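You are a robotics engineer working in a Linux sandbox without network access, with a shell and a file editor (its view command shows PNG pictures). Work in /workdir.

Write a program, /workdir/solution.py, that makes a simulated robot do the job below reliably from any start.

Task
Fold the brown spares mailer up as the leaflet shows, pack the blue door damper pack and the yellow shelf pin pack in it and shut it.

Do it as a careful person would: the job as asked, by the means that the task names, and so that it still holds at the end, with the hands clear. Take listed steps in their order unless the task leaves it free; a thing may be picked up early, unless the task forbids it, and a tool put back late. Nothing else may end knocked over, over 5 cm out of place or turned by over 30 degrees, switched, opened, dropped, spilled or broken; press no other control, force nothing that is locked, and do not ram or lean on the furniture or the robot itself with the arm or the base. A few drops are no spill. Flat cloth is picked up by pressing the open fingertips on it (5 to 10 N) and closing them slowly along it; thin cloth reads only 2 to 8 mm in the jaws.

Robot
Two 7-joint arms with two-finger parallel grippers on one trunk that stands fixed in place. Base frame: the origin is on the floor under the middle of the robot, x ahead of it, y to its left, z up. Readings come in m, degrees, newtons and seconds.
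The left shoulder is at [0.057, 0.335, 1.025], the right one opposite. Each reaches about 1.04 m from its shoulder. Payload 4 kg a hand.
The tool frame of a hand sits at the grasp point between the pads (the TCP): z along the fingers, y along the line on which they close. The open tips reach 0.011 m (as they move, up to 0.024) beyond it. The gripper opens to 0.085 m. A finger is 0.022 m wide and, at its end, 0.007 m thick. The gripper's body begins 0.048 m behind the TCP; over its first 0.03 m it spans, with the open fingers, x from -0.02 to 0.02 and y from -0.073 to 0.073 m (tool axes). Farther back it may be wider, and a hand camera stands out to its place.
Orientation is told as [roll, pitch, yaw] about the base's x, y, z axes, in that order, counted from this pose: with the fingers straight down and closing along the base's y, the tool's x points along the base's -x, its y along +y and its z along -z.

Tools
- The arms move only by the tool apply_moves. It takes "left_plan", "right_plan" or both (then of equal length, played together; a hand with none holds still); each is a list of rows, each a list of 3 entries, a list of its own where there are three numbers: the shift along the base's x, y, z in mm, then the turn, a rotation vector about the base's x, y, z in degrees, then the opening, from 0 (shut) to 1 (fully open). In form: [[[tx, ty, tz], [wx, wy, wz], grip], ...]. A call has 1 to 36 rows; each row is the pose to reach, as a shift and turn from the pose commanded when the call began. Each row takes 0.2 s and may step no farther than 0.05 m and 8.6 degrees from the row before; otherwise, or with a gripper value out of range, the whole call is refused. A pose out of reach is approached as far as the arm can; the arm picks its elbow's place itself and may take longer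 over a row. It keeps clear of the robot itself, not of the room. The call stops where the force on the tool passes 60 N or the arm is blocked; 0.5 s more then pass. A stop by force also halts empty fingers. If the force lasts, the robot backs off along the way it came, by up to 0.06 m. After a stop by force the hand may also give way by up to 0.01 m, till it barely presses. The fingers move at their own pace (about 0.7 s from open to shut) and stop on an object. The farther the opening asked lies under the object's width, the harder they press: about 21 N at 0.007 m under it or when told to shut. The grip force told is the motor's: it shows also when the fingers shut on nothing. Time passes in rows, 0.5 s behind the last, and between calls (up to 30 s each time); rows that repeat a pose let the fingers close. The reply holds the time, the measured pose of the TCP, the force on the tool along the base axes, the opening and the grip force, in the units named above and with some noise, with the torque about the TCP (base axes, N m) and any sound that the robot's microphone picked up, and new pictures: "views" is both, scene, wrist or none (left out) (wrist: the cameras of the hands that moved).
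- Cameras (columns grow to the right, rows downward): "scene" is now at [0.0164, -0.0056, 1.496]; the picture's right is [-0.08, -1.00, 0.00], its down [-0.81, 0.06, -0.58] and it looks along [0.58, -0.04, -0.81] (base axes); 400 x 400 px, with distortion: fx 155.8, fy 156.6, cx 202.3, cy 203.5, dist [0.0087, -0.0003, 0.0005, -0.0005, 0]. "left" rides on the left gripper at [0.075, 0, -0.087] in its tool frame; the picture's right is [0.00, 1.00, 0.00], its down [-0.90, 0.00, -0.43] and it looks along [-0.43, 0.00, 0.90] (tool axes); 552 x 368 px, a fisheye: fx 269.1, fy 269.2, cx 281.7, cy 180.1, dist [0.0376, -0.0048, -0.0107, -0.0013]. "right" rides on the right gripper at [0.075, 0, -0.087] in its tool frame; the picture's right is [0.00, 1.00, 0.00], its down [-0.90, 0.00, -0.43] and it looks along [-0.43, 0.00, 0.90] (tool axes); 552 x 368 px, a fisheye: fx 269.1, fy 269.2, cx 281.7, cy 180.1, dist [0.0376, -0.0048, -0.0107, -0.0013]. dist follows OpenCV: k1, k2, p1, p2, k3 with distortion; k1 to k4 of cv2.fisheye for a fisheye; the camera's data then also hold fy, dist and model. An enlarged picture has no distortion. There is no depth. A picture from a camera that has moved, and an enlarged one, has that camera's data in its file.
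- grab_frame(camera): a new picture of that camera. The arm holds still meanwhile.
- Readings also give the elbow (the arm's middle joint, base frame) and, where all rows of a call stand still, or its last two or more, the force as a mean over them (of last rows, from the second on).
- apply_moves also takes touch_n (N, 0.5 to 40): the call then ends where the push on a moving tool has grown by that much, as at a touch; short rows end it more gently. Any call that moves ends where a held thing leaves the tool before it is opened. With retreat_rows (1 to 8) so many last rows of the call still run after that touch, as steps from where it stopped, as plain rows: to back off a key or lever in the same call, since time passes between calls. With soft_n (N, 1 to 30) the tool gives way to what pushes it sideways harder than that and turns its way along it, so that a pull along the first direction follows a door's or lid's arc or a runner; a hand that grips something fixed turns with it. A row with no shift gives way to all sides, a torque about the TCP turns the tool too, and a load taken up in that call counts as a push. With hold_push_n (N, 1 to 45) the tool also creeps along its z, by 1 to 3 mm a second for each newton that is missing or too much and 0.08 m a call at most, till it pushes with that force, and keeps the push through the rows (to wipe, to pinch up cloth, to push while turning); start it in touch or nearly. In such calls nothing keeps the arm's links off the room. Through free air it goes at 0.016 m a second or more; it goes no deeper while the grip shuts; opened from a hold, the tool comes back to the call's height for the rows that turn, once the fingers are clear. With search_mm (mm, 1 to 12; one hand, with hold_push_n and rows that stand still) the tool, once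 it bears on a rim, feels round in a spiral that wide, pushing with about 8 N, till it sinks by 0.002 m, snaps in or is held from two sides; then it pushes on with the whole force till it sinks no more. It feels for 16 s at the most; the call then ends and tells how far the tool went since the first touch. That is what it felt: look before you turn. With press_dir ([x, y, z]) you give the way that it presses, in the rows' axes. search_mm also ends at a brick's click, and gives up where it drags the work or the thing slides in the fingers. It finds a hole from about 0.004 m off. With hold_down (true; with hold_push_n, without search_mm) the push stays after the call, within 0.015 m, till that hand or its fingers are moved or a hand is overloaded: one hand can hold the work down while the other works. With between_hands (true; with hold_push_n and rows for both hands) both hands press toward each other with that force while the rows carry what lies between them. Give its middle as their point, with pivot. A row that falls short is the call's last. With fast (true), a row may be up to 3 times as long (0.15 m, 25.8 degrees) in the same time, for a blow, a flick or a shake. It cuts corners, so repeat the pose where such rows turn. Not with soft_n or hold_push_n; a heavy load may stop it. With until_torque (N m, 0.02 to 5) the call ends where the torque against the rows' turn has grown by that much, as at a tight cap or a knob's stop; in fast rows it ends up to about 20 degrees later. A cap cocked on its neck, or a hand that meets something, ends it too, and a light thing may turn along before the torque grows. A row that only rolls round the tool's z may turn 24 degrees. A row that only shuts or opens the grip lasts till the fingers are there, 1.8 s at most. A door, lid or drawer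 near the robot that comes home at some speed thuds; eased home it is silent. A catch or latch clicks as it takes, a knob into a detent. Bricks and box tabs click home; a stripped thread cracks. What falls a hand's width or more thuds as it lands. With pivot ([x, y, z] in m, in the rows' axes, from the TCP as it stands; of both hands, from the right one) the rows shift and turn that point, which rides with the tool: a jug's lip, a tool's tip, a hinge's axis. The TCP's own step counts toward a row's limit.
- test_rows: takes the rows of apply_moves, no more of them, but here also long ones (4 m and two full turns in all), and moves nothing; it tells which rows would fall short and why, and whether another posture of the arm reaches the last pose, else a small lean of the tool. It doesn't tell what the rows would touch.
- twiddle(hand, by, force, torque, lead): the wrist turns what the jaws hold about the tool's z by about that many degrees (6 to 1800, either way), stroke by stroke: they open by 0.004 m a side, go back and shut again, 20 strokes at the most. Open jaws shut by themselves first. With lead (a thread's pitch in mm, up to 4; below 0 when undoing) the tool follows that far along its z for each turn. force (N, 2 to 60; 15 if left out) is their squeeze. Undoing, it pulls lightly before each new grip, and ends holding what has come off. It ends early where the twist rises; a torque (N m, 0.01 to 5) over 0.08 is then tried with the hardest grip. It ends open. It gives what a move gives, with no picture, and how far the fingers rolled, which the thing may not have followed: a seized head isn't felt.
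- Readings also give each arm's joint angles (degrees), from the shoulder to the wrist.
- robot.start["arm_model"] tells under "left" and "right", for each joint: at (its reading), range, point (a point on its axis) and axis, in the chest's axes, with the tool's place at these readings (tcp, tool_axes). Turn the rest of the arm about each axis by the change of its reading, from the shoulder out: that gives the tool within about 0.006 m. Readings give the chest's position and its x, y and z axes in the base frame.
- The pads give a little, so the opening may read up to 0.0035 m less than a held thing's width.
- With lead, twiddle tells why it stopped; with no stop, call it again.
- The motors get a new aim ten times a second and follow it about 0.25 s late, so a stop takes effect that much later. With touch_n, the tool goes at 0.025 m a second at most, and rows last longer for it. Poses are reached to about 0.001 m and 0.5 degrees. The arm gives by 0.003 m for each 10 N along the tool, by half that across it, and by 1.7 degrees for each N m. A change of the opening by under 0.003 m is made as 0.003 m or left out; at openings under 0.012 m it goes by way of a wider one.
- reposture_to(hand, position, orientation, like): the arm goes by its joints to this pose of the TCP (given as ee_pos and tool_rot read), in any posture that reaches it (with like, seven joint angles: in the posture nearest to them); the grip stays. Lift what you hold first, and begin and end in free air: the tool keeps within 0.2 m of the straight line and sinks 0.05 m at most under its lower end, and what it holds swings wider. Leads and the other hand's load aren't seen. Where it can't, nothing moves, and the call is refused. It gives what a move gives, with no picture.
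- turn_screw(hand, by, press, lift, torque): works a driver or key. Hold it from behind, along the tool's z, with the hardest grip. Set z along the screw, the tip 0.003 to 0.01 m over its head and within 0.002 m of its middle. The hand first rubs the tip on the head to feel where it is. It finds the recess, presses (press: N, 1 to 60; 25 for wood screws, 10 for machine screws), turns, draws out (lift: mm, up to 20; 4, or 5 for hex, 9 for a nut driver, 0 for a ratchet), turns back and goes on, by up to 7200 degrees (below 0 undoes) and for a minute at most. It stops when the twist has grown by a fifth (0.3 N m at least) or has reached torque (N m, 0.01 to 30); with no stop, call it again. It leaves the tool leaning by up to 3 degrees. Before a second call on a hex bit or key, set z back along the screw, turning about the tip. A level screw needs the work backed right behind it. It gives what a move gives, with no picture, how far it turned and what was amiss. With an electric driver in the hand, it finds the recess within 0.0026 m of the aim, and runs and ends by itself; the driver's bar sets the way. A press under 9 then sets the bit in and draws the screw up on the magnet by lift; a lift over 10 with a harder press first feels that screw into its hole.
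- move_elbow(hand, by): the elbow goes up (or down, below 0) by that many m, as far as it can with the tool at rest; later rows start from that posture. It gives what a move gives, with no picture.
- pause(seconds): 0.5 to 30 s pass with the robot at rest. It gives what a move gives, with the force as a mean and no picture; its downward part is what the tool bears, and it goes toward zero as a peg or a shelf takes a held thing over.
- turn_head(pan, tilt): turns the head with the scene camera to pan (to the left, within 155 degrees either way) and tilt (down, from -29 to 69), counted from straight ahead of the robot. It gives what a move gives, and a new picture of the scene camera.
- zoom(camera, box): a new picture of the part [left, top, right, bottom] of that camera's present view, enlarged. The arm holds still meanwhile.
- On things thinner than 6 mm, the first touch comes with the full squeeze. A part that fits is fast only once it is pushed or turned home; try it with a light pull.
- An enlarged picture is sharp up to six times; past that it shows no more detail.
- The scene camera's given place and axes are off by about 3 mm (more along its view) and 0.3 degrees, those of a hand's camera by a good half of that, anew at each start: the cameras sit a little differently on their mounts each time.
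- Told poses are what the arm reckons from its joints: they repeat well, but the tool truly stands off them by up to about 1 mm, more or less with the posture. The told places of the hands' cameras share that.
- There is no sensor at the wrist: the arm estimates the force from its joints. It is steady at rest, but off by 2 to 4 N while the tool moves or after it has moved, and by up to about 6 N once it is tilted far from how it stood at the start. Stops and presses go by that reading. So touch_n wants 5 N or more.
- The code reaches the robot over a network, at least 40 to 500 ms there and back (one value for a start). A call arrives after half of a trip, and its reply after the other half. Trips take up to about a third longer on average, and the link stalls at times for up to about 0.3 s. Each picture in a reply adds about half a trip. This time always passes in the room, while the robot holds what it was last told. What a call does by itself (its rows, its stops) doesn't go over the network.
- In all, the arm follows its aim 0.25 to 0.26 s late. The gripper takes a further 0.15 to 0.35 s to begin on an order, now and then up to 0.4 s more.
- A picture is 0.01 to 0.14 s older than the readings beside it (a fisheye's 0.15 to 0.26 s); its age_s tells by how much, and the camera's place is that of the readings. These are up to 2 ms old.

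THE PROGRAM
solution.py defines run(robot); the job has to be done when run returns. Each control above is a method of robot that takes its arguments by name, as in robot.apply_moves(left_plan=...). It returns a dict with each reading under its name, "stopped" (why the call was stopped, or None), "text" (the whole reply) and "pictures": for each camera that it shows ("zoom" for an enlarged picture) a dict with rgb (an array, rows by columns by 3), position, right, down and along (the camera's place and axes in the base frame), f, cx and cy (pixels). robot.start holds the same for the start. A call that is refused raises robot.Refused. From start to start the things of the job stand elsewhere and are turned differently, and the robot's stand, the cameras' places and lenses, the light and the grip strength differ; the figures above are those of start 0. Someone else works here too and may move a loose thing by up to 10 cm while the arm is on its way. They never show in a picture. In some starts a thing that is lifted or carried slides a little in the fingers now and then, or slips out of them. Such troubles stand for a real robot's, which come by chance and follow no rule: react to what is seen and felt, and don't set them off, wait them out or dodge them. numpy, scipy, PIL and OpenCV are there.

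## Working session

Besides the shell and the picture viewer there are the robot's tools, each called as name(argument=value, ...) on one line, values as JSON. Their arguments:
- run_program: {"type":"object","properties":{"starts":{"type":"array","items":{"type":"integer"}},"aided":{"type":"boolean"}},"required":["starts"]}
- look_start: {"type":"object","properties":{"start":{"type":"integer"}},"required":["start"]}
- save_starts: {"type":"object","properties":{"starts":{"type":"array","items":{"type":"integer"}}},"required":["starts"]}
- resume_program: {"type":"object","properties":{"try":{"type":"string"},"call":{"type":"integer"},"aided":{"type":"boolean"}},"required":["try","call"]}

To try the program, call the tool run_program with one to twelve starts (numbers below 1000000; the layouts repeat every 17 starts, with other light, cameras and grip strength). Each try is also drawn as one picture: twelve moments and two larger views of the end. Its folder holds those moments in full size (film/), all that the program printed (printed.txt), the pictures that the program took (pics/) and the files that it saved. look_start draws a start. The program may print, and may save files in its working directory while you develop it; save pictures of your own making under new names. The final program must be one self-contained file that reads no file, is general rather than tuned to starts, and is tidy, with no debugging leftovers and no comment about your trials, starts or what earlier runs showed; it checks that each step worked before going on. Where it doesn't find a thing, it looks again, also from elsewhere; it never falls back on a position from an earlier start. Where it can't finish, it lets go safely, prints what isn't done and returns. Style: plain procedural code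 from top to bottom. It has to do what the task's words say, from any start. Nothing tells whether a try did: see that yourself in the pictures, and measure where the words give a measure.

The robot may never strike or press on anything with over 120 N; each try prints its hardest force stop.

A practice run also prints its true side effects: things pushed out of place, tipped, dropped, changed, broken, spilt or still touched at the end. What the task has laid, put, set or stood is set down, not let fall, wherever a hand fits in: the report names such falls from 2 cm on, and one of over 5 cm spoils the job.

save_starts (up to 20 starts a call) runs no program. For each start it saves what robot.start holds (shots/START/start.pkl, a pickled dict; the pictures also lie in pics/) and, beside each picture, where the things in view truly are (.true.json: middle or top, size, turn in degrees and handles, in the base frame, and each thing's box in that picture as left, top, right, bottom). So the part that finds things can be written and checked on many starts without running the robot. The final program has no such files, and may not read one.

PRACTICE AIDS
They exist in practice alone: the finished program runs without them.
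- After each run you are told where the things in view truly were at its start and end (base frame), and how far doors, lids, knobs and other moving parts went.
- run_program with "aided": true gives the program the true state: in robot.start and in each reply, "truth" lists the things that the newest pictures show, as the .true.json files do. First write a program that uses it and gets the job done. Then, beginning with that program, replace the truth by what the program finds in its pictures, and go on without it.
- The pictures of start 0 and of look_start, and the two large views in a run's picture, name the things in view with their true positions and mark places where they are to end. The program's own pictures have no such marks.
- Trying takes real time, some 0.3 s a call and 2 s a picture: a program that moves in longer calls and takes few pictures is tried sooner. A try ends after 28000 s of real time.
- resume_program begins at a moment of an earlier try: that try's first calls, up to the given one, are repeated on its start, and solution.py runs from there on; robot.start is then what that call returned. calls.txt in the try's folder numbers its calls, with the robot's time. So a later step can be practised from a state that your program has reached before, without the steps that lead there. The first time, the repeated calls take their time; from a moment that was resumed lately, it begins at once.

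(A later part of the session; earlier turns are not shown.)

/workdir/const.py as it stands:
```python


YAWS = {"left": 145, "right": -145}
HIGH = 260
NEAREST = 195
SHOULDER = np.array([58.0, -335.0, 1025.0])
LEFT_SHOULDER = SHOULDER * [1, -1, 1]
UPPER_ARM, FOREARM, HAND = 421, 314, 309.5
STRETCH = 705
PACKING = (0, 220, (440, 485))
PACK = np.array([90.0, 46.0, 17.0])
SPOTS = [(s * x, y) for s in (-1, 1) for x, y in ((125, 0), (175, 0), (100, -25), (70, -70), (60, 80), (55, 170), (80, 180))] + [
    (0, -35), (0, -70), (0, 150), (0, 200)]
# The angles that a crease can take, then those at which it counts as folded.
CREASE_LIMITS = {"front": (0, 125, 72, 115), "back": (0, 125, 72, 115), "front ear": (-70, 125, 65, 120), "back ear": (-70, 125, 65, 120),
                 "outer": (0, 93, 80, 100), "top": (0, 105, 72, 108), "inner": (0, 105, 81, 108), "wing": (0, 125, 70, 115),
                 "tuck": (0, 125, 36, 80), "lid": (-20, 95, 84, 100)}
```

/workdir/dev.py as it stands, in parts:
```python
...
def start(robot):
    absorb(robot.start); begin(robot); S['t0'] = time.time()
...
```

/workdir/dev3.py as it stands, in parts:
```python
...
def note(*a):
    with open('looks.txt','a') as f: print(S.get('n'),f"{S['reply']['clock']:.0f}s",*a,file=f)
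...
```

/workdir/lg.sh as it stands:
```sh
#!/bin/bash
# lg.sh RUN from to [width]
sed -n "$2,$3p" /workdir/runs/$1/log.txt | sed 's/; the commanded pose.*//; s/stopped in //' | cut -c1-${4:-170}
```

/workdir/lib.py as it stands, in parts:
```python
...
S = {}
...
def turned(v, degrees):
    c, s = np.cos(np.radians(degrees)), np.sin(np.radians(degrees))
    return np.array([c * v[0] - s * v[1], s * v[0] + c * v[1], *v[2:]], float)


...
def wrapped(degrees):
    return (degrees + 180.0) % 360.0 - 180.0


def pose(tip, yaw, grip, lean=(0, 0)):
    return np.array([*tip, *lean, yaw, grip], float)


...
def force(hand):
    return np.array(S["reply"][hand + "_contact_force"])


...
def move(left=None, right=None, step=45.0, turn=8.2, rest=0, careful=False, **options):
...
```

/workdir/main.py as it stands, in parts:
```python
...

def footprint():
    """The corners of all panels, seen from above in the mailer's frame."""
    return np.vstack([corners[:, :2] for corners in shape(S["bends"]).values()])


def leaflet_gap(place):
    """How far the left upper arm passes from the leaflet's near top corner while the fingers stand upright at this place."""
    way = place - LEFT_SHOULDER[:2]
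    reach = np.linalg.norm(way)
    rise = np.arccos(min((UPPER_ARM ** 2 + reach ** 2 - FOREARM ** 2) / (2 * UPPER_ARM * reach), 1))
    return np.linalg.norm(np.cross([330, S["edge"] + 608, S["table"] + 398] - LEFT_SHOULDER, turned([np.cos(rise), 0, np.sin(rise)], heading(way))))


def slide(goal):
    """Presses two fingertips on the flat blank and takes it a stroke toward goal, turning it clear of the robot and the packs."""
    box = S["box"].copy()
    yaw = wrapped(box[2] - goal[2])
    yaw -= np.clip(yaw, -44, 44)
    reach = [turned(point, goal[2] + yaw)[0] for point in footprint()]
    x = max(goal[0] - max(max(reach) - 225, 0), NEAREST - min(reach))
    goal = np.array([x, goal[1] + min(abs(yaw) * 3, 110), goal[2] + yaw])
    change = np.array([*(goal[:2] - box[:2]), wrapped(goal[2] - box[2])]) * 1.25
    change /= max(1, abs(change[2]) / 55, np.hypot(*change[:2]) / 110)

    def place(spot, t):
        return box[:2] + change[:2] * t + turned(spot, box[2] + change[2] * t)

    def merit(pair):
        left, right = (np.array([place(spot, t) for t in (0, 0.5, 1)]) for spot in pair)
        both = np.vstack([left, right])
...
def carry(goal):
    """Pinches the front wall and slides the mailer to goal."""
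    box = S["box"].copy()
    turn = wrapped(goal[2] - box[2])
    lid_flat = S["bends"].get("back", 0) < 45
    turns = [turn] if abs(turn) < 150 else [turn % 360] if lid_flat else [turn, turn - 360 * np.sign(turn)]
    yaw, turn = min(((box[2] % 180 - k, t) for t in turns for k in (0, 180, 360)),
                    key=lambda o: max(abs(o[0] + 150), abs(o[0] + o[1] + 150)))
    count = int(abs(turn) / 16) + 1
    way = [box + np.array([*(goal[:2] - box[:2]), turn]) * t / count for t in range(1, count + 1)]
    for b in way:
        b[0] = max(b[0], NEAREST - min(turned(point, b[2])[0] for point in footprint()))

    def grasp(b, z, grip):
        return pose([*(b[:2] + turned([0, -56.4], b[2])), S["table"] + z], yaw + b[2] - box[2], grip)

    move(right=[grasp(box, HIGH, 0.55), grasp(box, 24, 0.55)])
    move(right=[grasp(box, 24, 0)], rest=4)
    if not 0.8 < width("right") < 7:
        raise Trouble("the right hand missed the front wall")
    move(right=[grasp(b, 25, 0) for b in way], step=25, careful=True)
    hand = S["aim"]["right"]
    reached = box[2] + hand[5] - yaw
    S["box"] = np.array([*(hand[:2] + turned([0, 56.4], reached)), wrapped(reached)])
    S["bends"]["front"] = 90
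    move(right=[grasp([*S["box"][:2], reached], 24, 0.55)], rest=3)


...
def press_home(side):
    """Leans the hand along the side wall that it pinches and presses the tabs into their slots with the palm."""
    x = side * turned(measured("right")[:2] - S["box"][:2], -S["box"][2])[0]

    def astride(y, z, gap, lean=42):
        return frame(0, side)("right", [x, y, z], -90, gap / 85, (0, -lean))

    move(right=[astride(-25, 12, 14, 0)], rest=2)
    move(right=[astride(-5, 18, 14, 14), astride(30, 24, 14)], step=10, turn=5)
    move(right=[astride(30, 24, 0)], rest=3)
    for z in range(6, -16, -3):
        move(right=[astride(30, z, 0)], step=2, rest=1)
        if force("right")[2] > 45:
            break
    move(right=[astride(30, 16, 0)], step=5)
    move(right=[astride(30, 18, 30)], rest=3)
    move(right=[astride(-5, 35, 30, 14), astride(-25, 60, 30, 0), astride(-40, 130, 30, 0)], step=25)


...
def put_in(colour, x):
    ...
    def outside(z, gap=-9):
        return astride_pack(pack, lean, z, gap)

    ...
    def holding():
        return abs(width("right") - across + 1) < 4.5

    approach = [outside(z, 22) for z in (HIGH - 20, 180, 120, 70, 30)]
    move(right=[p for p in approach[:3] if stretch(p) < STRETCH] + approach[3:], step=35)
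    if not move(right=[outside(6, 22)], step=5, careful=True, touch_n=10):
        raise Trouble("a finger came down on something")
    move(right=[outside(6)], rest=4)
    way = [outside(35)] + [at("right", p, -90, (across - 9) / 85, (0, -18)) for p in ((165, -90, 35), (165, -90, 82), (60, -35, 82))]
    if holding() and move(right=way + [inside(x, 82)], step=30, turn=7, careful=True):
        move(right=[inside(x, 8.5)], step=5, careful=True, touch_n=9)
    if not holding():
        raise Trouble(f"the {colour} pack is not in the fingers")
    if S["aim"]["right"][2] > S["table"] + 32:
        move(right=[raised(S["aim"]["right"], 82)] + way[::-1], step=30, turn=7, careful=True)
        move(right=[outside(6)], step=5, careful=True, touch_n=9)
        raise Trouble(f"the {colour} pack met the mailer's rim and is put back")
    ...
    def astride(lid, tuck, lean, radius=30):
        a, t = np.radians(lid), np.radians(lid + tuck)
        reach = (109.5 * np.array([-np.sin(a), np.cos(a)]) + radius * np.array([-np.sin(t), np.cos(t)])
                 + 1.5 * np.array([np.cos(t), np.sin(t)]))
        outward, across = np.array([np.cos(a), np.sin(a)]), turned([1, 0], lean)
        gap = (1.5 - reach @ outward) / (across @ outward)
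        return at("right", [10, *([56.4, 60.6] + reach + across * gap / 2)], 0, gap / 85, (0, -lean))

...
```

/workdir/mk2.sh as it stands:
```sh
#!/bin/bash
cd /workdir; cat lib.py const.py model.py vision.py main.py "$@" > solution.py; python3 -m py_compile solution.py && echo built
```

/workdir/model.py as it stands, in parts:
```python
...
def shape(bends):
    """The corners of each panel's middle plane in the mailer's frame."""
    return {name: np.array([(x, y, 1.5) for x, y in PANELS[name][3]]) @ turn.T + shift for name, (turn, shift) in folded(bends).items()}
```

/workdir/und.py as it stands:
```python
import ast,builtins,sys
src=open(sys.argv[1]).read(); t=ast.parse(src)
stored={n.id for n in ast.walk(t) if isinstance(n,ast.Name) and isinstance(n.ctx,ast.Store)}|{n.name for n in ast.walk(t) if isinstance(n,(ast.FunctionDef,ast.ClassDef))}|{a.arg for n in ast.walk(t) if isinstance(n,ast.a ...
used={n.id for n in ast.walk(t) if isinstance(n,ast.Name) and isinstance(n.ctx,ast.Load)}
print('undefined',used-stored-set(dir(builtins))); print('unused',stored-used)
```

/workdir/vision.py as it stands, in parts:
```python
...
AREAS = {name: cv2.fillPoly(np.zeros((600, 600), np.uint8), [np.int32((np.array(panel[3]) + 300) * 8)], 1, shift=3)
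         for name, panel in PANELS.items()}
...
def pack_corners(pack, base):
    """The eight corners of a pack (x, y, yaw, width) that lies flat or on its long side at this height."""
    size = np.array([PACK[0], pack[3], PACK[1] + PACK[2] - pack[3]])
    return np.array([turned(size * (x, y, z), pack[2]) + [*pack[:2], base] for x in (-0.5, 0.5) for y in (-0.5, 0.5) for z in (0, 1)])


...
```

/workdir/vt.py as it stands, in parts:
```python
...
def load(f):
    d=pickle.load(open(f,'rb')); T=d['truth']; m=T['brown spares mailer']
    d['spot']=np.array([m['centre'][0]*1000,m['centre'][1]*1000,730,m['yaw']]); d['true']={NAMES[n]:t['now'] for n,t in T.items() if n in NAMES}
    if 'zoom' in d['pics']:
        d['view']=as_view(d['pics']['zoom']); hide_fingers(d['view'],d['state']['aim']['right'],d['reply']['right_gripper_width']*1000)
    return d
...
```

```bash
cd /workdir && j(){ for n in $(seq $2 $3); do echo "$(grep "^$n " runs/$1/log.txt | awk '{print $3}') $(grep "^$n " runs/$1/joints.txt | sed 's/^\([0-9]*\) l .* r \[/\1 r [/' | tr -s ' ')"; done; }; j 039_start46 95 111; for r in runs/03[89]_*; do echo $r $(grep -n "click" $r/log.txt | sed -E 's/.* ([a-z_\/]+) r\[ ?([-0-9 ]+)\] F\[([-0-9 ]+)\] (w[0-9]+).*/\1 \2 F\3 \4;/' | sed 's/roll_side\///'); done; python3 - <<'E'
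import re,glob,collections
worst=collections.defaultdict(list)
for r in sorted(glob.glob('/workdir/runs/03[89]_*')):
    names={l.split()[0]:l.split()[2] for l in open(r+'/log.txt') if len(l.split())>2}
    for l in open(r+'/joints.txt'):
        js=[list(map(int,x.split())) for x in re.findall(r'j \[([^\]]*)\]',l)]; n=l.split()[0]
        for h,j in zip('lr',js):
            if j[5]<8 or abs(j[6])>168 or j[5]>113: worst[h+' '+names.get(n,'?')].append(f"{r[-2:]}:{j[4]},{j[5]},{j[6]}")
for k,v in worst.items(): print(k,len(v),' '.join(v[:7]))
E
```

```text
bring/look 95 r [480 5 994 0 0 0] el [ 384 -293 1291] j [ 8 52 -76 66 50 95 109]
bring/look/hand_view 
fold_ears/clamp 97 r [ 440 -198 849 -1 -20 0] el [ 321 -597 1219] j [-44 63 -89 114 58 60 115]
fold_ears/clamp 98 r [ 440 -198 849 -1 -20 0] el [ 321 -597 1219] j [-44 63 -89 114 58 60 115]
fold_ears/clamp 99 r [ 439 -198 849 -1 -20 0] el [ 321 -597 1219] j [-44 63 -89 114 58 60 115]
fold_ears 100 r [ 615 -122 742 0 -53 0] el [ 378 -596 949] j [-38 101 -90 80 56 56 154]
fold_ears 101 r [540 -58 750 -20 -49 -22] el [ 407 -473 1215] j [-21 64 -36 118 58 -22 108]
fold_ears 102 r [ 530 -189 769 -20 -49 -22] el [ 332 -573 1235] j [-41 60 -36 118 105 -23 73]
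fold_ears 103 r [ 384 -122 741 0 -53 0] el [ 362 -563 1203] j [-37 66 -36 127 116 -20 81]
fold_ears 104 r [464 -58 750 0 -53 0] el [ 403 -478 1219] j [-22 63 -34 113 117 -26 66]
fold_ears 105 r [ 470 -188 769 0 -53 0] el [ 356 -518 1257] j [-32 57 -21 109 131 -45 61]
fold_ears/unclamp 106 r [ 470 -188 768 0 -53 0] el [ 357 -518 1256] j [-32 57 -21 109 131 -45 61]
fold_ears/unclamp 107 r [ 470 -188 768 0 -53 0] el [ 357 -518 1256] j [-32 57 -21 109 131 -45 61]
fold_ears/unclamp 108 r [ 470 -188 768 0 -53 0] el [ 357 -518 1256] j [-32 57 -21 109 131 -45 61]
look 109 r [480 2 988 -1 1 0] el [ 215 -160 1377] j [ 49 33 19 69 170 -80 -31]
look/unwind 110 r [ 451 -296 1065 0 0 -145] el [ 145 -360 1436] j [-16 13 -26 86 6 83 24]
look 111 r [479 3 989 0 0 0] el [ 337 -276 1337] j [ 13 43 -55 66 34 87 118]
runs/038_start24 press_home 93 29 25 F1 0 -1 w10; press_home -91 30 24 F-2 0 2 w10;
runs/038_start28 press_home 93 30 24 F-2 -1 -2 w14; press_home -92 -25 11 F0 2 0 w14;
runs/038_start31 press_home 92 30 24 F0 3 -1 w10; press_home -90 30 23 F-3 -3 2 w14;
runs/038_start51 press_home 93 30 24 F1 -1 0 w14; press_home -92 30 24 F3 2 0 w14;
runs/039_start37 press_home 93 30 25 F2 1 -2 w10; press_home -92 31 25 F-1 -2 0 w14;
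runs/039_start39 press_home 91 30 24 F0 0 -1 w14; press_home -94 30 24 F0 0 -1 w10;
runs/039_start40 press_home 93 30 24 F-1 0 2 w14; press_home -92 30 24 F-1 0 2 w10;
runs/039_start43 press_home 91 30 25 F0 0 -1 w14; press_home -94 30 24 F0 1 1 w14;
runs/039_start44 press_home 93 30 25 F2 -1 0 w10; press_home -92 29 24 F-1 0 2 w10;
runs/039_start46 press_home 92 30 25 F1 0 0 w14; press_home -91 30 23 F1 -2 0 w10;
runs/039_start47 press_home 94 30 24 F0 0 2 w14; press_home -94 29 24 F-1 1 2 w14;
runs/039_start49 press_home 91 30 24 F1 -1 1 w14; press_home -91 30 23 F0 -3 -1 w10;
r fold_ears 16 24:-28,4,41 24:32,-18,132 24:61,0,119 24:72,5,122 28:65,-9,111 37:47,71,170 40:41,61,169
r pack_up/draw_near 6 24:48,-10,-59 24:50,-5,-58 24:19,-26,-21 24:20,-25,-20 31:44,-31,-52 31:48,-31,-52
r pack_up/look_for 2 24:27,-2,-27 31:85,7,-81
r pack_up/look 6 28:91,-102,-176 28:91,-102,-176 31:96,-88,-176 31:96,-88,-176 51:97,-93,-175 51:91,-102,-175
r roll_side 2 37:37,80,169 37:61,73,169
r fold_ears/clamp 3 40:10,44,175 40:10,44,175 40:10,44,175
r fold_ears/unclamp 3 46:131,-45,61 46:131,-45,61 46:131,-45,61
r look 1 46:170,-80,-31
r pack_up/put_in 6 46:60,62,171 46:62,61,170 46:62,61,169 49:84,72,174 49:84,70,174 49:84,70,174
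r bring/slide 1 49:4,5,-25
```

```bash
cd /workdir && python3 - <<'E'
s=open('main.py').read()
old=s[s.index('    move(right=[astride(30, 24, 0)], rest=3)'):s.index('    move(right=[astride(30, 18, 30)], rest=3)')]
new='''    move(right=[astride(30, 24, 0)], rest=3)
    move(right=[astride(30, 6, 0)], step=3, rest=1)
    for z in range(6, -16, -3):
        move(right=[astride(30, z, 15)], step=2, rest=2)
        if force("right")[2] > 40:
            break
    move(right=[astride(30, 18, 15)], step=5)
'''
s=s.replace(old,new)
s=s.replace("way = [outside(35)]","way = [outside(42)]").replace("((165, -90, 35), (165, -90, 82)","((165, -90, 42), (165, -90, 82)")
open('main.py','w').write(s)
E
python3 - <<'E'
import re,glob,numpy as np
for r in sorted(glob.glob('/workdir/runs/03[3689]_*')):
    last={}; out=[]
    try: lines=open(r+'/log.txt').read().split('\n')
    except: continue
    for i,l in enumerate(lines):
        for k,x,y in re.findall(r' ([byM])=\(\[(-?\d+),(-?\d+)',l):
            p=np.array([int(x),int(y)]); w=l.split()[2] if l.split()[1].isdigit() else l.split()[1]
            if k in last and np.linalg.norm(p-last[k][0])>14 and not re.search('draw_near|put_in' if k!='M' else 'carry|slide',' '.join(lines[max(i-4,0):i+1])): out.append(f"{l.split()[0]}:{w}:{k}{p-last[k][0]}")
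            last[k]=p,i
    print(r[-11:],*out[:6])
E
```

```text
033_start18
033_start19
033_start20
033_start41
036_start20
036_start21 29:raise_wall:M[-4 61] 30:raise_wall:M[-3 28]
036_start25
036_start26
036_start27 57:bring/carry:b[11 32]
036_start34
038_start24 25:bring/slide:y[ 12 -44]
038_start28
038_start31
038_start51
039_start37
039_start39
039_start40
039_start43
039_start44
039_start46
039_start47
039_start49 25:bring/slide:b[ 13 -31]
```

```bash
cd /workdir && ./lg.sh 036_start21 25 40 190; echo; ./lg.sh 038_start24 20 28 170; echo; ./lg.sh 039_start49 22 27 170
```

```text
25 78 raise_wall r[-20 -108 19] F[1 0 0] w85 FW=46 
26 83 raise_wall l[-79 49 61] F[-1 0 1] w85  
27 86 raise_wall l[-107 56 61] F[0 -1 0] w85  left hand out of reach, approached as far as the arm can: row 10 (row 10: the arm would meet the robot's body; short by 0.001 m and 3.0 degrees)
28 87 raise_wall l[-107 57 44] F[0 -1 1] w85  left hand out of reach, approached as far as the arm can: row 3 (row 3: the arm would meet the robot's body; short by 0.008 m and 0.0 degrees)
29 89 raise_wall r[-20 -34 40] F[2 0 0] w85 FW=37 M=([450,-63,732],4,0) 
30 92 raise_wall r[-20 -14 12] F[-1 0 0] w85 FW=21 M=([447,-35,745],5,14) 
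31 92 raise_wall r[-20 -13 7] F[0 0 0] w85 M=([447,-35,750],5,18) 
32 93 raise_wall r[-20 -13 4] F[0 0 2] w85 M=([447,-36,753],5,22) 
33 94 raise_wall r[-20 -13 3] F[-2 -1 12] w86  
34 95 raise_wall r[-20 -13 3] F[-4 -2 21] w86  
35 101 raise_wall l[-107 57 44] F[0 -1 1] w85 r[-20 -13 3] F[-4 -2 21] w86  
36 104 raise_wall r[-20 -140 44] F[2 1 0] w85 FW=35 M=([446,-31,732],5,0) 
37 105 raise_wall l[-106 57 167] F[-1 -2 -1] w85 r[-21 -201 261] F[2 0 -2] w85  
38 108 look l[-45 348 253] F[0 -2 1] w85 r[-1 -20 273] F[0 0 -2] w0  
39 zoom look/hand_view 
40 114 look l[-90 199 200] F[0 -3 1] w85 r[ 0 -21 260] F[1 0 -2] w0  

20 65 bring/slide l[60 35 30] F[0 1 0] w0 r[-188 19 32] F[0 0 0] w0  
21 69 bring/look l[45 239 199] F[0 1 0] w0 r[ 0 -20 258] F[-1 0 1] w0  
22 zoom bring/look/hand_view 
23 75 bring/slide l[80 180 14] F[1 -1 1] w0 r[-100 -24 18] F[1 0 0] w0  
24 77 bring/slide l[81 180 3] F[-2 1 11] w0 r[-99 -25 4] F[-1 0 6] w0  
25 79 bring/slide l[104 88 3] F[0 3 10] w0 r[-151 -7 4] F[3 -1 5] w0 M=([509,-36,732],6,0) y=([780,-60,738],179,0) 
26 81 bring/slide l[103 87 30] F[0 0 0] w0 r[-154 -6 34] F[-1 1 0] w0 M=([508,-36,732],6,0) 
27 84 bring/look l[-27 293 200] F[-1 0 -1] w0 r[ 1 -19 261] F[0 0 0] w0  
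28 zoom bring/look/hand_view 

22 zoom bring/look/hand_view 
23 73 bring/slide l[-81 180 14] F[0 2 -1] w0 r[ 0 -36 17] F[1 -1 1] w0  
24 75 bring/slide l[-80 180 2] F[2 2 8] w0 r[ 0 -36 3] F[-1 -2 5] w0  
25 77 bring/slide l[-77 107 1] F[0 5 7] w0 r[-74 -121 3] F[4 3 4] w0 M=([549,-89,732],16,0) b=([811,-89,738],-160,0) 
26 79 bring/slide l[-77 107 31] F[1 -1 0] w0 r[-76 -123 33] F[1 -2 -1] w0 M=([549,-89,732],15,0) b=([811,-90,738],-159,0) 
27 82 bring/look l[-64 268 200] F[0 3 0] w0 r[ 0 -20 260] F[1 1 1] w0  
```

```bash
cd /workdir && python3 - <<'E'
s=open('main.py').read()
old=s[s.index("    yaw = wrapped(box[2] - goal[2])\n    yaw -= np.clip"):s.index("    change = np.array([*(goal[:2] - box[:2]), wrapped(goal[2] - box[2])]) * 1.25")]
new='''    error = wrapped(box[2] - goal[2])
    if abs(error) > 12 or abs(box[1] - goal[1]) > 40:
        rest = error - np.clip(error, -44, 44)
        yaws = goal[2] + np.linspace(error, rest, 4)
        goal = np.array([clear_x(goal[0], yaws), goal[1] + min(abs(rest) * 3, 110), goal[2] + rest])
        if box[0] > clear_x(np.inf, yaws) + 15:
            goal[1:] = box[1:]
'''
s=s.replace(old,new)
s=s.replace('''def leaflet_gap(place):''','''def clear_x(x, yaws):
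    """The nearest to x at which the mailer can pass through these yaws clear of the robot and, if there is room, of the packs."""
    corners = np.vstack([outline[:, :2] for outline in shape(S["bends"]).values()])
    reach = [turned(corner, yaw)[0] for corner in corners for yaw in yaws]
    return max(min(x, S["ahead"] + 222 - max(reach)), NEAREST - min(reach))


def leaflet_gap(place):''')
a=s.index("def footprint():"); b=s.index("def clear_x(")
s=s[:a]+s[b:]
s=s.replace("[turned(corner, yaw)[0] for corner in corners for yaw in yaws]","[turned(point, yaw)[0] for point in corners for yaw in yaws]")
old=s[s.index("    way = [box + np.array([*(goal[:2] - box[:2]), turn]) * t / count"):s.index("    def grasp(b, z, grip):")]
new='''    way = np.linspace(box, [*goal[:2], box[2] + turn], count + 1)
    way = [np.array([clear_x(x, [angle - 8, angle + 8]), y, angle]) for x, y, angle in way if count > 1] + [way[-1]]

'''
s=s.replace(old,new)
open('main.py','w').write(s)
E
grep -n footprint main.py
cat > t5.py <<'E'
import json,glob,time,sys
exec(''.join(open('/workdir/'+f).read() for f in ('lib.py','const.py','model.py','vision.py',sys.argv[1])))
np.set_printoptions(precision=0,suppress=True); rng=np.random.default_rng(0)
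def move(*a,**k): S.setdefault('mv',[]).append(k); return True
card=np.max(list(AREAS.values()),axis=0); dist=cv2.distanceTransform(1-card,cv2.DIST_L2,5)-cv2.distanceTransform(card,cv2.DIST_L2,5)
def gap(b):
    g=99
    for p in S['packs'].values():
        c=pack_corners(p,0)[::2,:2]; pts=np.vstack([np.linspace(c[i],c[j],6) for i,j in ((0,1),(1,3),(3,2),(2,0))])
        for q in pts:
            u,v=turned(q-b[:2],-b[2])+300
            if 0<=u<600 and 0<=v<600: g=min(g,dist[int(v),int(u)])
    return g
for s in range(17):
    T={}
    for f in glob.glob(f'/workdir/shots/{s}/pics/*.true.json'): T.update({t['name']:t for t in json.load(open(f))['things']})
    m=T['brown spares mailer']
    S.update(table=730,edge=T['mailer leaflet']['centre'][1]*1000-532,bends={},aim={'left':pose((0,0,0),180,0)},box=np.array([m['centre'][0]*1000,m['centre'][1]*1000,m['yaw']]))
    S['packs']={c:np.array([*np.array(t['centre'][:2])*1000,t['yaw'],46.]) for c in ('blue','yellow') for n,t in T.items() if n.startswith(c)}
    S['ahead']=np.clip(min(pack_corners(p,0)[:,0].min() for p in S['packs'].values())-235,425,545)
    goal=np.array([np.interp(S['ahead'],(445,545),(475,535)),S['edge']+64,0]); out=f"{s} e{S['edge']:.0f} a{S['ahead']:.0f} {S['box']-[0,S['edge'],0]} g{gap(S['box']):.0f}:"; xs=[]
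    for k in range(14):
        if np.all(np.abs([*(S["box"] - goal)[:2], wrapped(S["box"][2])]) < [22, 12, 6]): break
        b=S['box'].copy(); slide(goal); ch=(S['box']-b)/.7*rng.uniform(.55,.85,3); S['box']=b+ch; xs.append(S['box'][0])
        out+=f" {min(gap(b+ch*t) for t in np.linspace(0,1,6)):.0f}"
    print(out,f'n={k} xmin {min(xs,default=0):.0f}')
E
python3 t5.py main_039.py > a.txt & python3 t5.py main.py > b.txt; wait; paste -d'|' a.txt <(cut -d: -f2 b.txt)
```

```text
0 e-297 a498 [600. 187.  71.] g29: 29 50 n=2 xmin 513| 29 64 60 n=3 xmin 500
1 e-198 a545 [530. 232. -71.] g1: -1 28 27 n=3 xmin 535| 1 86 50 35 n=4 xmin 483
2 e-246 a497 [623. 275.  96.] g34: 27 72 -1 -1 n=4 xmin 507| 34 74 99 68 13 10 n=6 xmin 497
3 e-298 a534 [582. 250. -16.] g4: -3 2 16 n=3 xmin 529| 4 25 22 22 n=4 xmin 529
4 e-198 a442 [504. 152.  13.] g21: 21 n=1 xmin 480| 21 52 69 n=3 xmin 446
5 e-248 a521 [511. 192. 135.] g79: 79 84 23 21 n=4 xmin 519| 79 83 26 22 n=4 xmin 519
6 e-248 a529 [524. 195. -95.] g78: 63 99 99 99 n=4 xmin 501| 78 99 99 99 n=4 xmin 469
7 e-99 a483 [524. 191.  55.] g99: 24 -2 n=2 xmin 499| 99 37 12 n=3 xmin 484
8 e-199 a545 [599. 273.  17.] g49: 44 12 9 n=3 xmin 538| 49 65 27 26 n=4 xmin 534
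9 e-148 a541 [606. 164.  73.] g78: 78 24 n=2 xmin 529| 78 99 21 21 n=4 xmin 533
10 e-199 a545 [556.  86.  -2.] g36: 36 n=1 xmin 538| 36 n=1 xmin 541
11 e-198 a445 [506. 127. -27.] g42: 41 58 n=2 xmin 474| 42 83 59 n=3 xmin 447
12 e-145 a526 [568. 162. -14.] g8: -2 14 n=2 xmin 526| 8 22 21 n=3 xmin 524
13 e-249 a545 [578. 258.  10.] g53: 53 70 71 n=3 xmin 536| 53 99 78 78 n=4 xmin 533
14 e-249 a545 [563. 171.  41.] g54: 45 63 n=2 xmin 539| 54 59 70 n=3 xmin 535
15 e-199 a514 [563. 249.  30.] g19: 8 -5 8 n=3 xmin 518| 19 12 8 16 n=4 xmin 516
16 e-199 a517 [507. 139.   1.] g36: 32 45 n=2 xmin 517| 32 46 n=2 xmin 518
```

```bash
cd /workdir && sed -i 's/< \[22, 12, 6\]/< [16, 12, 6]/' main.py && cat > dev4.py <<'E'


# belief offsets stand in for someone moving a thing while the arm is on its way
PLANS = {96: {('slide', 1): (-60, 60, 15), ('fold_ears', 1): (50, -60, 10), ('put_in', 1): (25, 0), ('put_in', 3): (20, 60)},
         -71: {('raise_wall', 1): (40, -70, 10), ('carry', 3): (-70, 40, 0), ('draw_near', 1): (0, 70), ('put_in', 1): (0, 28), ('shut_lid', 1): (-40, -40, 0)}}
_attempt = attempt
def attempt(motion, *arguments):
    S.setdefault('plan', PLANS.get(round(S['robot'].start['truth'][0]['yaw']), {}))
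    n = S.setdefault('count', {}); n[motion.__name__] = n.get(motion.__name__, 0) + 1
    d = S['plan'].get((motion.__name__, n[motion.__name__]))
    if d:
        note('DISTURB', motion.__name__, d); print('DISTURB', motion.__name__, d)
        if len(d) == 3: S['box'] = S['box'] + d
        else: S['packs'][arguments[0]][:2] += turned(d, S['packs'][arguments[0]][2])
    return _attempt(motion, *arguments)
E
python3 -c "
import pickle
for s in (1,2): print([(t['name'],t.get('yaw')) for t in pickle.load(open(f'runs/032_start{s}/look01.pkl','rb'))['truth'].values()][:2])"
./mk2.sh dev2.py dev3.py dev4.py && python3 und.py solution.py
```

```text
[('brown spares mailer', -71.0), ('blue door damper pack', 18.0)]
[('brown spares mailer', 96.0), ('blue door damper pack', 175.0)]
built
undefined set()
unused {'_'}
```

run_program(starts=[49,38,52,53], aided=true)

```text
start 49: the program ran to its end; ended at 957 s after 344 calls; force stops 0; side effects: none; picture: runs/040_start49/film.png
truly, at the start (base frame, m): brown spares mailer middle [0.563, 0.05, 0.731], turned 30.0 degrees; blue door damper pack middle [0.798, -0.058, 0.738], turned 166.0 degrees; brown spares mailer inside top [0.561, 0.053, 0.733], turned 30.0 degrees; yellow shelf pin pack middle [0.842, 0.106, 0.738], turned -152.0 degrees; mailer leaflet middle [0.623, 0.333, 0.987], turned 1.0 degrees; brown spares mailer lid middle [0.478, 0.197, 0.731], turned to -0.0 degrees (shut 90.0, open 0.0); brown spares mailer tuck flap middle [0.437, 0.267, 0.731], turned to -0.0 degrees (shut 90.0, open 0.0); brown spares mailer right lid wing middle [0.567, 0.25, 0.731], turned to 0.0 degrees (shut 90.0, open 0.0); brown spares mailer back wall middle [0.52, 0.124, 0.731], turned to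 -0.0 degrees (shut 90.0, open 0.0); brown spares mailer left lid wing middle [0.387, 0.146, 0.731], turned to 0.0 degrees (shut 90.0, open 0.0); brown spares mailer right back ear middle [0.62, 0.181, 0.731], turned to 0.0 degrees (shut 90.0, open 0.0); brown spares mailer left back ear middle [0.421, 0.066, 0.731], turned to 0.0 degrees (shut 90.0, open 0.0); brown spares mailer left front ear middle [0.506, -0.081, 0.731], turned to -0.0 degrees (shut 90.0, open 0.0); brown spares mailer right outer wall middle [0.669, 0.111, 0.731], turned to -0.0 degrees (shut 90.0, open 0.0); brown spares mailer right wall top middle [0.698, 0.128, 0.731], turned to 0.0 degrees (shut 90.0, open 0.0); brown spares mailer left outer wall middle [0.456, -0.012, 0.731], turned to -0.0 degrees (shut 90.0, open 0.0)
truly, at the end (base frame, m): brown spares mailer middle [0.468, 0.016, 0.731], turned -1.0 degrees; blue door damper pack middle [0.424, 0.022, 0.741], turned -96.0 degrees; brown spares mailer inside top [0.468, 0.02, 0.733], turned -1.0 degrees; yellow shelf pin pack middle [0.486, 0.02, 0.741], turned 89.0 degrees; brown spares mailer back wall middle [0.468, 0.072, 0.761], turned to 91.3 degrees (shut 90.0, open 0.0); brown spares mailer left wall top middle [0.377, 0.017, 0.79], turned to 93.8 degrees (shut 90.0, open 0.0); brown spares mailer lid middle [0.468, 0.016, 0.788], turned to 91.1 degrees (shut 90.0, open 0.0); brown spares mailer left back ear middle [0.378, 0.048, 0.759], turned to 89.5 degrees (shut 90.0, open 0.0); brown spares mailer left lid wing middle [0.385, 0.018, 0.767], turned to 89.6 degrees (shut 90.0, open 0.0); brown spares mailer right wall top middle [0.558, 0.014, 0.79], turned to 93.3 degrees (shut 90.0, open 0.0); brown spares mailer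 left inner wall middle [0.381, 0.017, 0.761], turned to 85.5 degrees (shut 90.0, open 0.0); brown spares mailer left outer wall middle [0.374, 0.017, 0.761], turned to 89.5 degrees (shut 90.0, open 0.0); mailer leaflet middle [0.623, 0.333, 0.987], turned 1.0 degrees; brown spares mailer front wall middle [0.467, -0.041, 0.761], turned to 89.1 degrees (shut 90.0, open 0.0); brown spares mailer tuck flap middle [0.467, -0.038, 0.76], turned to 88.4 degrees (shut 90.0, open 0.0); brown spares mailer right back ear middle [0.558, 0.045, 0.759], turned to 89.5 degrees (shut 90.0, open 0.0)
truly, parts that move: brown spares mailer lid turns from 90 (shut) to 0 (open) degrees: -0 at the start, -16.3 to 91.2 on the way, 91.1 at the end; brown spares mailer tuck flap turns from 90 (shut) to 0 (open) degrees: -0 at the start, -0.3 to 106.4 on the way, 88.4 at the end; brown spares mailer right lid wing turns from 90 (shut) to 0 (open) degrees: 0 at the start, 0 to 165.9 on the way, 89 at the end; brown spares mailer back wall turns from 90 (shut) to 0 (open) degrees: -0 at the start, -0 to 162.5 on the way, 91.3 at the end; brown spares mailer left lid wing turns from 90 (shut) to 0 (open) degrees: 0 at the start, 0 to 171.3 on the way, 89.6 at the end; brown spares mailer right back ear turns from 90 (shut) to 0 (open) degrees: 0 at the start, -78.8 to 158.2 on the way, 89.5 at the end; brown spares mailer left back ear turns from 90 (shut) to 0 (open) degrees: 0 at the start, -78.8 to 167.3 on the way, 89.5 at the end; brown spares mailer left front ear turns from 90 (shut) to 0 (open) degrees: -0 at the start, -78.8 to 163.3 on the way, 89.5 at the end
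Backing off: the yellow pack is not in the fingers
The mailer is folded, packed and shut.

start 38: the program ran to its end; ended at 796 s after 278 calls; force stops 0; side effects: none; picture: runs/040_start38/film.png
truly, at the start (base frame, m): brown spares mailer middle [0.504, -0.046, 0.731], turned 13.0 degrees; blue door damper pack middle [0.808, -0.116, 0.738], turned 9.0 degrees; brown spares mailer inside top [0.503, -0.042, 0.733], turned 13.0 degrees; yellow shelf pin pack middle [0.727, 0.12, 0.738], turned 38.0 degrees; mailer leaflet middle [0.55, 0.333, 0.987], turned 0.0 degrees; brown spares mailer tuck flap middle [0.447, 0.199, 0.731], turned to -0.0 degrees (shut 90.0, open 0.0); brown spares mailer right lid wing middle [0.566, 0.145, 0.731], turned to 0.0 degrees (shut 90.0, open 0.0); brown spares mailer lid middle [0.465, 0.12, 0.731], turned to -0.0 degrees (shut 90.0, open 0.0); brown spares mailer left front ear middle [0.412, -0.155, 0.731], turned to -0.0 degrees (shut 90.0, open 0.0); brown spares mailer front wall middle [0.524, -0.129, 0.731], turned to 0.0 degrees (shut 90.0, open 0.0); brown spares mailer back wall middle [0.484, 0.038, 0.731], turned to -0.0 degrees (shut 90.0, open 0.0); brown spares mailer right back ear middle [0.597, 0.063, 0.731], turned to 0.0 degrees (shut 90.0, open 0.0); brown spares mailer left lid wing middle [0.364, 0.097, 0.731], turned to 0.0 degrees (shut 90.0, open 0.0); brown spares mailer left outer wall middle [0.385, -0.074, 0.731], turned to -0.0 degrees (shut 90.0, open 0.0); brown spares mailer left wall top middle [0.353, -0.082, 0.731], turned to 0.0 degrees (shut 90.0, open 0.0); brown spares mailer right front ear middle [0.635, -0.102, 0.731], turned to -0.0 degrees (shut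 90.0, open 0.0)
truly, at the end (base frame, m): brown spares mailer middle [0.434, 0.025, 0.731], turned 0.0 degrees; blue door damper pack middle [0.391, 0.03, 0.741], turned 87.0 degrees; brown spares mailer inside top [0.434, 0.029, 0.733], turned 0.0 degrees; yellow shelf pin pack middle [0.454, 0.029, 0.741], turned 90.0 degrees; mailer leaflet middle [0.55, 0.333, 0.987], turned 0.0 degrees; brown spares mailer back wall middle [0.434, 0.081, 0.761], turned to 91.2 degrees (shut 90.0, open 0.0); brown spares mailer lid middle [0.434, 0.025, 0.788], turned to 91.2 degrees (shut 90.0, open 0.0); brown spares mailer left wall top middle [0.344, 0.025, 0.79], turned to 93.7 degrees (shut 90.0, open 0.0); brown spares mailer right wall top middle [0.525, 0.025, 0.79], turned to 93.1 degrees (shut 90.0, open 0.0); brown spares mailer left back ear middle [0.344, 0.056, 0.759], turned to 89.5 degrees (shut 90.0, open 0.0); brown spares mailer right back ear middle [0.524, 0.056, 0.759], turned to 89.5 degrees (shut 90.0, open 0.0); brown spares mailer left lid wing middle [0.353, 0.025, 0.767], turned to 90.5 degrees (shut 90.0, open 0.0); brown spares mailer right lid wing middle [0.517, 0.025, 0.767], turned to 89.0 degrees (shut 90.0, open 0.0); brown spares mailer left inner wall middle [0.348, 0.025, 0.761], turned to 85.6 degrees (shut 90.0, open 0.0); brown spares mailer right inner wall middle [0.521, 0.025, 0.761], turned to 86.2 degrees (shut 90.0, open 0.0); brown spares mailer front wall middle [0.434, -0.032, 0.761], turned to 89.2 degrees (shut 90.0, open 0.0)
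truly, parts that move: brown spares mailer tuck flap turns from 90 (shut) to 0 (open) degrees: -0 at the start, -0.9 to 107.7 on the way, 88.4 at the end; brown spares mailer right lid wing turns from 90 (shut) to 0 (open) degrees: 0 at the start, 0 to 167.2 on the way, 89 at the end; brown spares mailer lid turns from 90 (shut) to 0 (open) degrees: -0 at the start, -15.8 to 91.2 on the way, 91.2 at the end; brown spares mailer left front ear turns from 90 (shut) to 0 (open) degrees: -0 at the start, -78.8 to 163.6 on the way, 89.5 at the end; brown spares mailer front wall turns from 90 (shut) to 0 (open) degrees: 0 at the start, 0 to 166.1 on the way, 89.2 at the end; brown spares mailer back wall turns from 90 (shut) to 0 (open) degrees: -0 at the start, -0 to 162.2 on the way, 91.2 at the end; brown spares mailer right back ear turns from 90 (shut) to 0 (open) degrees: 0 at the start, -77.8 to 158.8 on the way, 89.5 at the end; brown spares mailer left lid wing turns from 90 (shut) to 0 (open) degrees: 0 at the start, 0 to 172 on the way, 90.5 at the end
The mailer is folded, packed and shut.

start 52: the program ran to its end; ended at 997 s after 362 calls; force stops 0; side effects: none; picture: runs/040_start52/film.png
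truly, at the start (base frame, m): brown spares mailer middle [0.53, 0.033, 0.731], turned -71.0 degrees; blue door damper pack middle [0.833, -0.117, 0.738], turned 18.0 degrees; brown spares mailer inside top [0.534, 0.035, 0.733], turned -71.0 degrees; yellow shelf pin pack middle [0.846, 0.063, 0.738], turned 117.0 degrees; mailer leaflet middle [0.55, 0.333, 0.987], turned 0.0 degrees; brown spares mailer right front ear middle [0.488, -0.103, 0.731], turned to -0.0 degrees (shut 90.0, open 0.0); brown spares mailer left inner wall middle [0.469, 0.211, 0.731], turned to 0.0 degrees (shut 90.0, open 0.0); brown spares mailer right inner wall middle [0.592, -0.144, 0.731], turned to 0.0 degrees (shut 90.0, open 0.0); brown spares mailer left wall top middle [0.479, 0.181, 0.731], turned to 0.0 degrees (shut 90.0, open 0.0); brown spares mailer left front ear middle [0.413, 0.114, 0.731], turned to -0.0 degrees (shut 90.0, open 0.0); brown spares mailer left outer wall middle [0.49, 0.15, 0.731], turned to -0.0 degrees (shut 90.0, open 0.0); brown spares mailer right wall top middle [0.582, -0.114, 0.731], turned to 0.0 degrees (shut 90.0, open 0.0); brown spares mailer right outer wall middle [0.571, -0.083, 0.731], turned to -0.0 degrees (shut 90.0, open 0.0); brown spares mailer left back ear middle [0.573, 0.17, 0.731], turned to 0.0 degrees (shut 90.0, open 0.0); brown spares mailer front wall middle [0.449, 0.005, 0.731], turned to 0.0 degrees (shut 90.0, open 0.0); brown spares mailer right back ear middle [0.648, -0.047, 0.731], turned to 0.0 degrees (shut 90.0, open 0.0)
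truly, at the end (base frame, m): brown spares mailer middle [0.482, 0.02, 0.731], turned 0.0 degrees; brown spares mailer inside top [0.482, 0.024, 0.733], turned 0.0 degrees; yellow shelf pin pack middle [0.501, 0.024, 0.741], turned -90.0 degrees; mailer leaflet middle [0.55, 0.333, 0.987], turned 0.0 degrees; brown spares mailer back wall middle [0.482, 0.076, 0.761], turned to 91.3 degrees (shut 90.0, open 0.0); brown spares mailer left wall top middle [0.392, 0.02, 0.79], turned to 93.6 degrees (shut 90.0, open 0.0); brown spares mailer lid middle [0.482, 0.02, 0.788], turned to 91.1 degrees (shut 90.0, open 0.0); brown spares mailer left back ear middle [0.392, 0.051, 0.759], turned to 89.5 degrees (shut 90.0, open 0.0); brown spares mailer left lid wing middle [0.4, 0.021, 0.767], turned to 90.0 degrees (shut 90.0, open 0.0); brown spares mailer left inner wall middle [0.396, 0.02, 0.761], turned to 85.7 degrees (shut 90.0, open 0.0); brown spares mailer left outer wall middle [0.389, 0.02, 0.761], turned to 89.5 degrees (shut 90.0, open 0.0); brown spares mailer right wall top middle [0.572, 0.02, 0.79], turned to 93.3 degrees (shut 90.0, open 0.0); brown spares mailer front wall middle [0.482, -0.037, 0.761], turned to 89.1 degrees (shut 90.0, open 0.0); brown spares mailer tuck flap middle [0.482, -0.034, 0.76], turned to 88.4 degrees (shut 90.0, open 0.0); brown spares mailer right lid wing middle [0.565, 0.021, 0.767], turned to 89.0 degrees (shut 90.0, open 0.0); brown spares mailer left front ear middle [0.392, -0.012, 0.76], turned to 89.5 degrees (shut 90.0, open 0.0)
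truly, parts that move: brown spares mailer right front ear turns from 90 (shut) to 0 (open) degrees: -0 at the start, -78.8 to 172 on the way, 89.5 at the end; brown spares mailer left inner wall turns from 90 (shut) to 0 (open) degrees: 0 at the start, 0 to 109.8 on the way, 85.7 at the end; brown spares mailer right inner wall turns from 90 (shut) to 0 (open) degrees: 0 at the start, 0 to 108.7 on the way, 86 at the end; brown spares mailer left wall top turns from 90 (shut) to 0 (open) degrees: 0 at the start, -0.4 to 99.4 on the way, 93.6 at the end; brown spares mailer left front ear turns from 90 (shut) to 0 (open) degrees: -0 at the start, -78.8 to 163.7 on the way, 89.5 at the end; brown spares mailer left outer wall turns from 90 (shut) to 0 (open) degrees: -0 at the start, -1.3 to 90.5 on the way, 89.5 at the end; brown spares mailer right wall top turns from 90 (shut) to 0 (open) degrees: 0 at the start, -0.4 to 99.4 on the way, 93.3 at the end; brown spares mailer right outer wall turns from 90 (shut) to 0 (open) degrees: -0 at the start, -0.1 to 90.4 on the way, 89.5 at the end
DISTURB raise_wall (40, -70, 10)
DISTURB carry (-70, 40, 0)
Backing off: the right hand missed the front wall
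DISTURB put_in (0, 28)
Backing off: a finger came down on something
DISTURB draw_near (0, 70)
Backing off: the yellow pack is not in the fingers
DISTURB shut_lid (-40, -40, 0)
The mailer is folded, packed and shut.

start 53: the program ran to its end; ended at 828 s after 308 calls; force stops 0; side effects: none; picture: runs/040_start53/film.png
truly, at the start (base frame, m): brown spares mailer middle [0.623, 0.029, 0.731], turned 96.0 degrees; blue door damper pack middle [0.779, -0.162, 0.738], turned 175.0 degrees; brown spares mailer inside top [0.619, 0.028, 0.733], turned 96.0 degrees; yellow shelf pin pack middle [0.853, 0.042, 0.738], turned -100.0 degrees; mailer leaflet middle [0.611, 0.286, 0.987], turned -1.0 degrees; brown spares mailer left inner wall middle [0.642, -0.158, 0.731], turned to 0.0 degrees (shut 90.0, open 0.0); brown spares mailer left wall top middle [0.638, -0.126, 0.731], turned to 0.0 degrees (shut 90.0, open 0.0); brown spares mailer right back ear middle [0.527, 0.135, 0.731], turned to 0.0 degrees (shut 90.0, open 0.0); brown spares mailer left back ear middle [0.55, -0.094, 0.731], turned to 0.0 degrees (shut 90.0, open 0.0); brown spares mailer right lid wing middle [0.442, 0.115, 0.731], turned to 0.0 degrees (shut 90.0, open 0.0); brown spares mailer right outer wall middle [0.61, 0.151, 0.731], turned to -0.0 degrees (shut 90.0, open 0.0); brown spares mailer right wall top middle [0.607, 0.184, 0.731], turned to 0.0 degrees (shut 90.0, open 0.0); brown spares mailer left outer wall middle [0.635, -0.093, 0.731], turned to -0.0 degrees (shut 90.0, open 0.0); brown spares mailer right inner wall middle [0.604, 0.216, 0.731], turned to 0.0 degrees (shut 90.0, open 0.0); brown spares mailer left lid wing middle [0.463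, -0.092, 0.731], turned to 0.0 degrees (shut 90.0, open 0.0); brown spares mailer back wall middle [0.537, 0.02, 0.731], turned to -0.0 degrees (shut 90.0, open 0.0)
truly, at the end (base frame, m): brown spares mailer middle [0.466, -0.038, 0.731], turned -1.0 degrees; blue door damper pack middle [0.421, -0.045, 0.741], turned -85.0 degrees; brown spares mailer inside top [0.466, -0.034, 0.733], turned -1.0 degrees; yellow shelf pin pack middle [0.485, -0.035, 0.741], turned -91.0 degrees; brown spares mailer lid middle [0.466, -0.037, 0.797], turned to 82.2 degrees (shut 90.0, open 0.0); brown spares mailer back wall middle [0.467, 0.018, 0.761], turned to 91.3 degrees (shut 90.0, open 0.0); brown spares mailer left wall top middle [0.376, -0.036, 0.79], turned to 93.2 degrees (shut 90.0, open 0.0); brown spares mailer left back ear middle [0.376, -0.005, 0.759], turned to 89.5 degrees (shut 90.0, open 0.0); brown spares mailer left lid wing middle [0.384, -0.039, 0.775], turned to 89.7 degrees (shut 90.0, open 0.0); brown spares mailer tuck flap middle [0.465, -0.092, 0.777], turned to 96.6 degrees (shut 90.0, open 0.0); brown spares mailer right wall top middle [0.556, -0.04, 0.79], turned to 93.6 degrees (shut 90.0, open 0.0); brown spares mailer left inner wall middle [0.38, -0.036, 0.761], turned to 86.1 degrees (shut 90.0, open 0.0); brown spares mailer left outer wall middle [0.372, -0.036, 0.761], turned to 89.5 degrees (shut 90.0, open 0.0); brown spares mailer right lid wing middle [0.548, -0.042, 0.775], turned to 88.7 degrees (shut 90.0, open 0.0); brown spares mailer front wall middle [0.465, -0.095, 0.761], turned to 89.7 degrees (shut 90.0, open 0.0); mailer leaflet middle [0.611, 0.286, 0.987], turned -1.0 degrees
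truly, parts that move: brown spares mailer left inner wall turns from 90 (shut) to 0 (open) degrees: 0 at the start, 0 to 109 on the way, 86.1 at the end; brown spares mailer left wall top turns from 90 (shut) to 0 (open) degrees: 0 at the start, -0.4 to 99.5 on the way, 93.2 at the end; brown spares mailer right back ear turns from 90 (shut) to 0 (open) degrees: 0 at the start, -76.7 to 157.3 on the way, 89.5 at the end; brown spares mailer left back ear turns from 90 (shut) to 0 (open) degrees: 0 at the start, -76.7 to 169.1 on the way, 89.5 at the end; brown spares mailer right lid wing turns from 90 (shut) to 0 (open) degrees: 0 at the start, 0 to 164.4 on the way, 88.7 at the end; brown spares mailer right outer wall turns from 90 (shut) to 0 (open) degrees: -0 at the start, -0 to 90.5 on the way, 89.6 at the end; brown spares mailer right wall top turns from 90 (shut) to 0 (open) degrees: 0 at the start, -0.4 to 99.4 on the way, 93.6 at the end; brown spares mailer left outer wall turns from 90 (shut) to 0 (open) degrees: -0 at the start, -0 to 90.5 on the way, 89.5 at the end
DISTURB slide (-60, 60, 15)
DISTURB fold_ears (50, -60, 10)
Backing off: the left hand missed the front wall
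DISTURB put_in (25, 0)
The mailer is folded, packed and shut.
```

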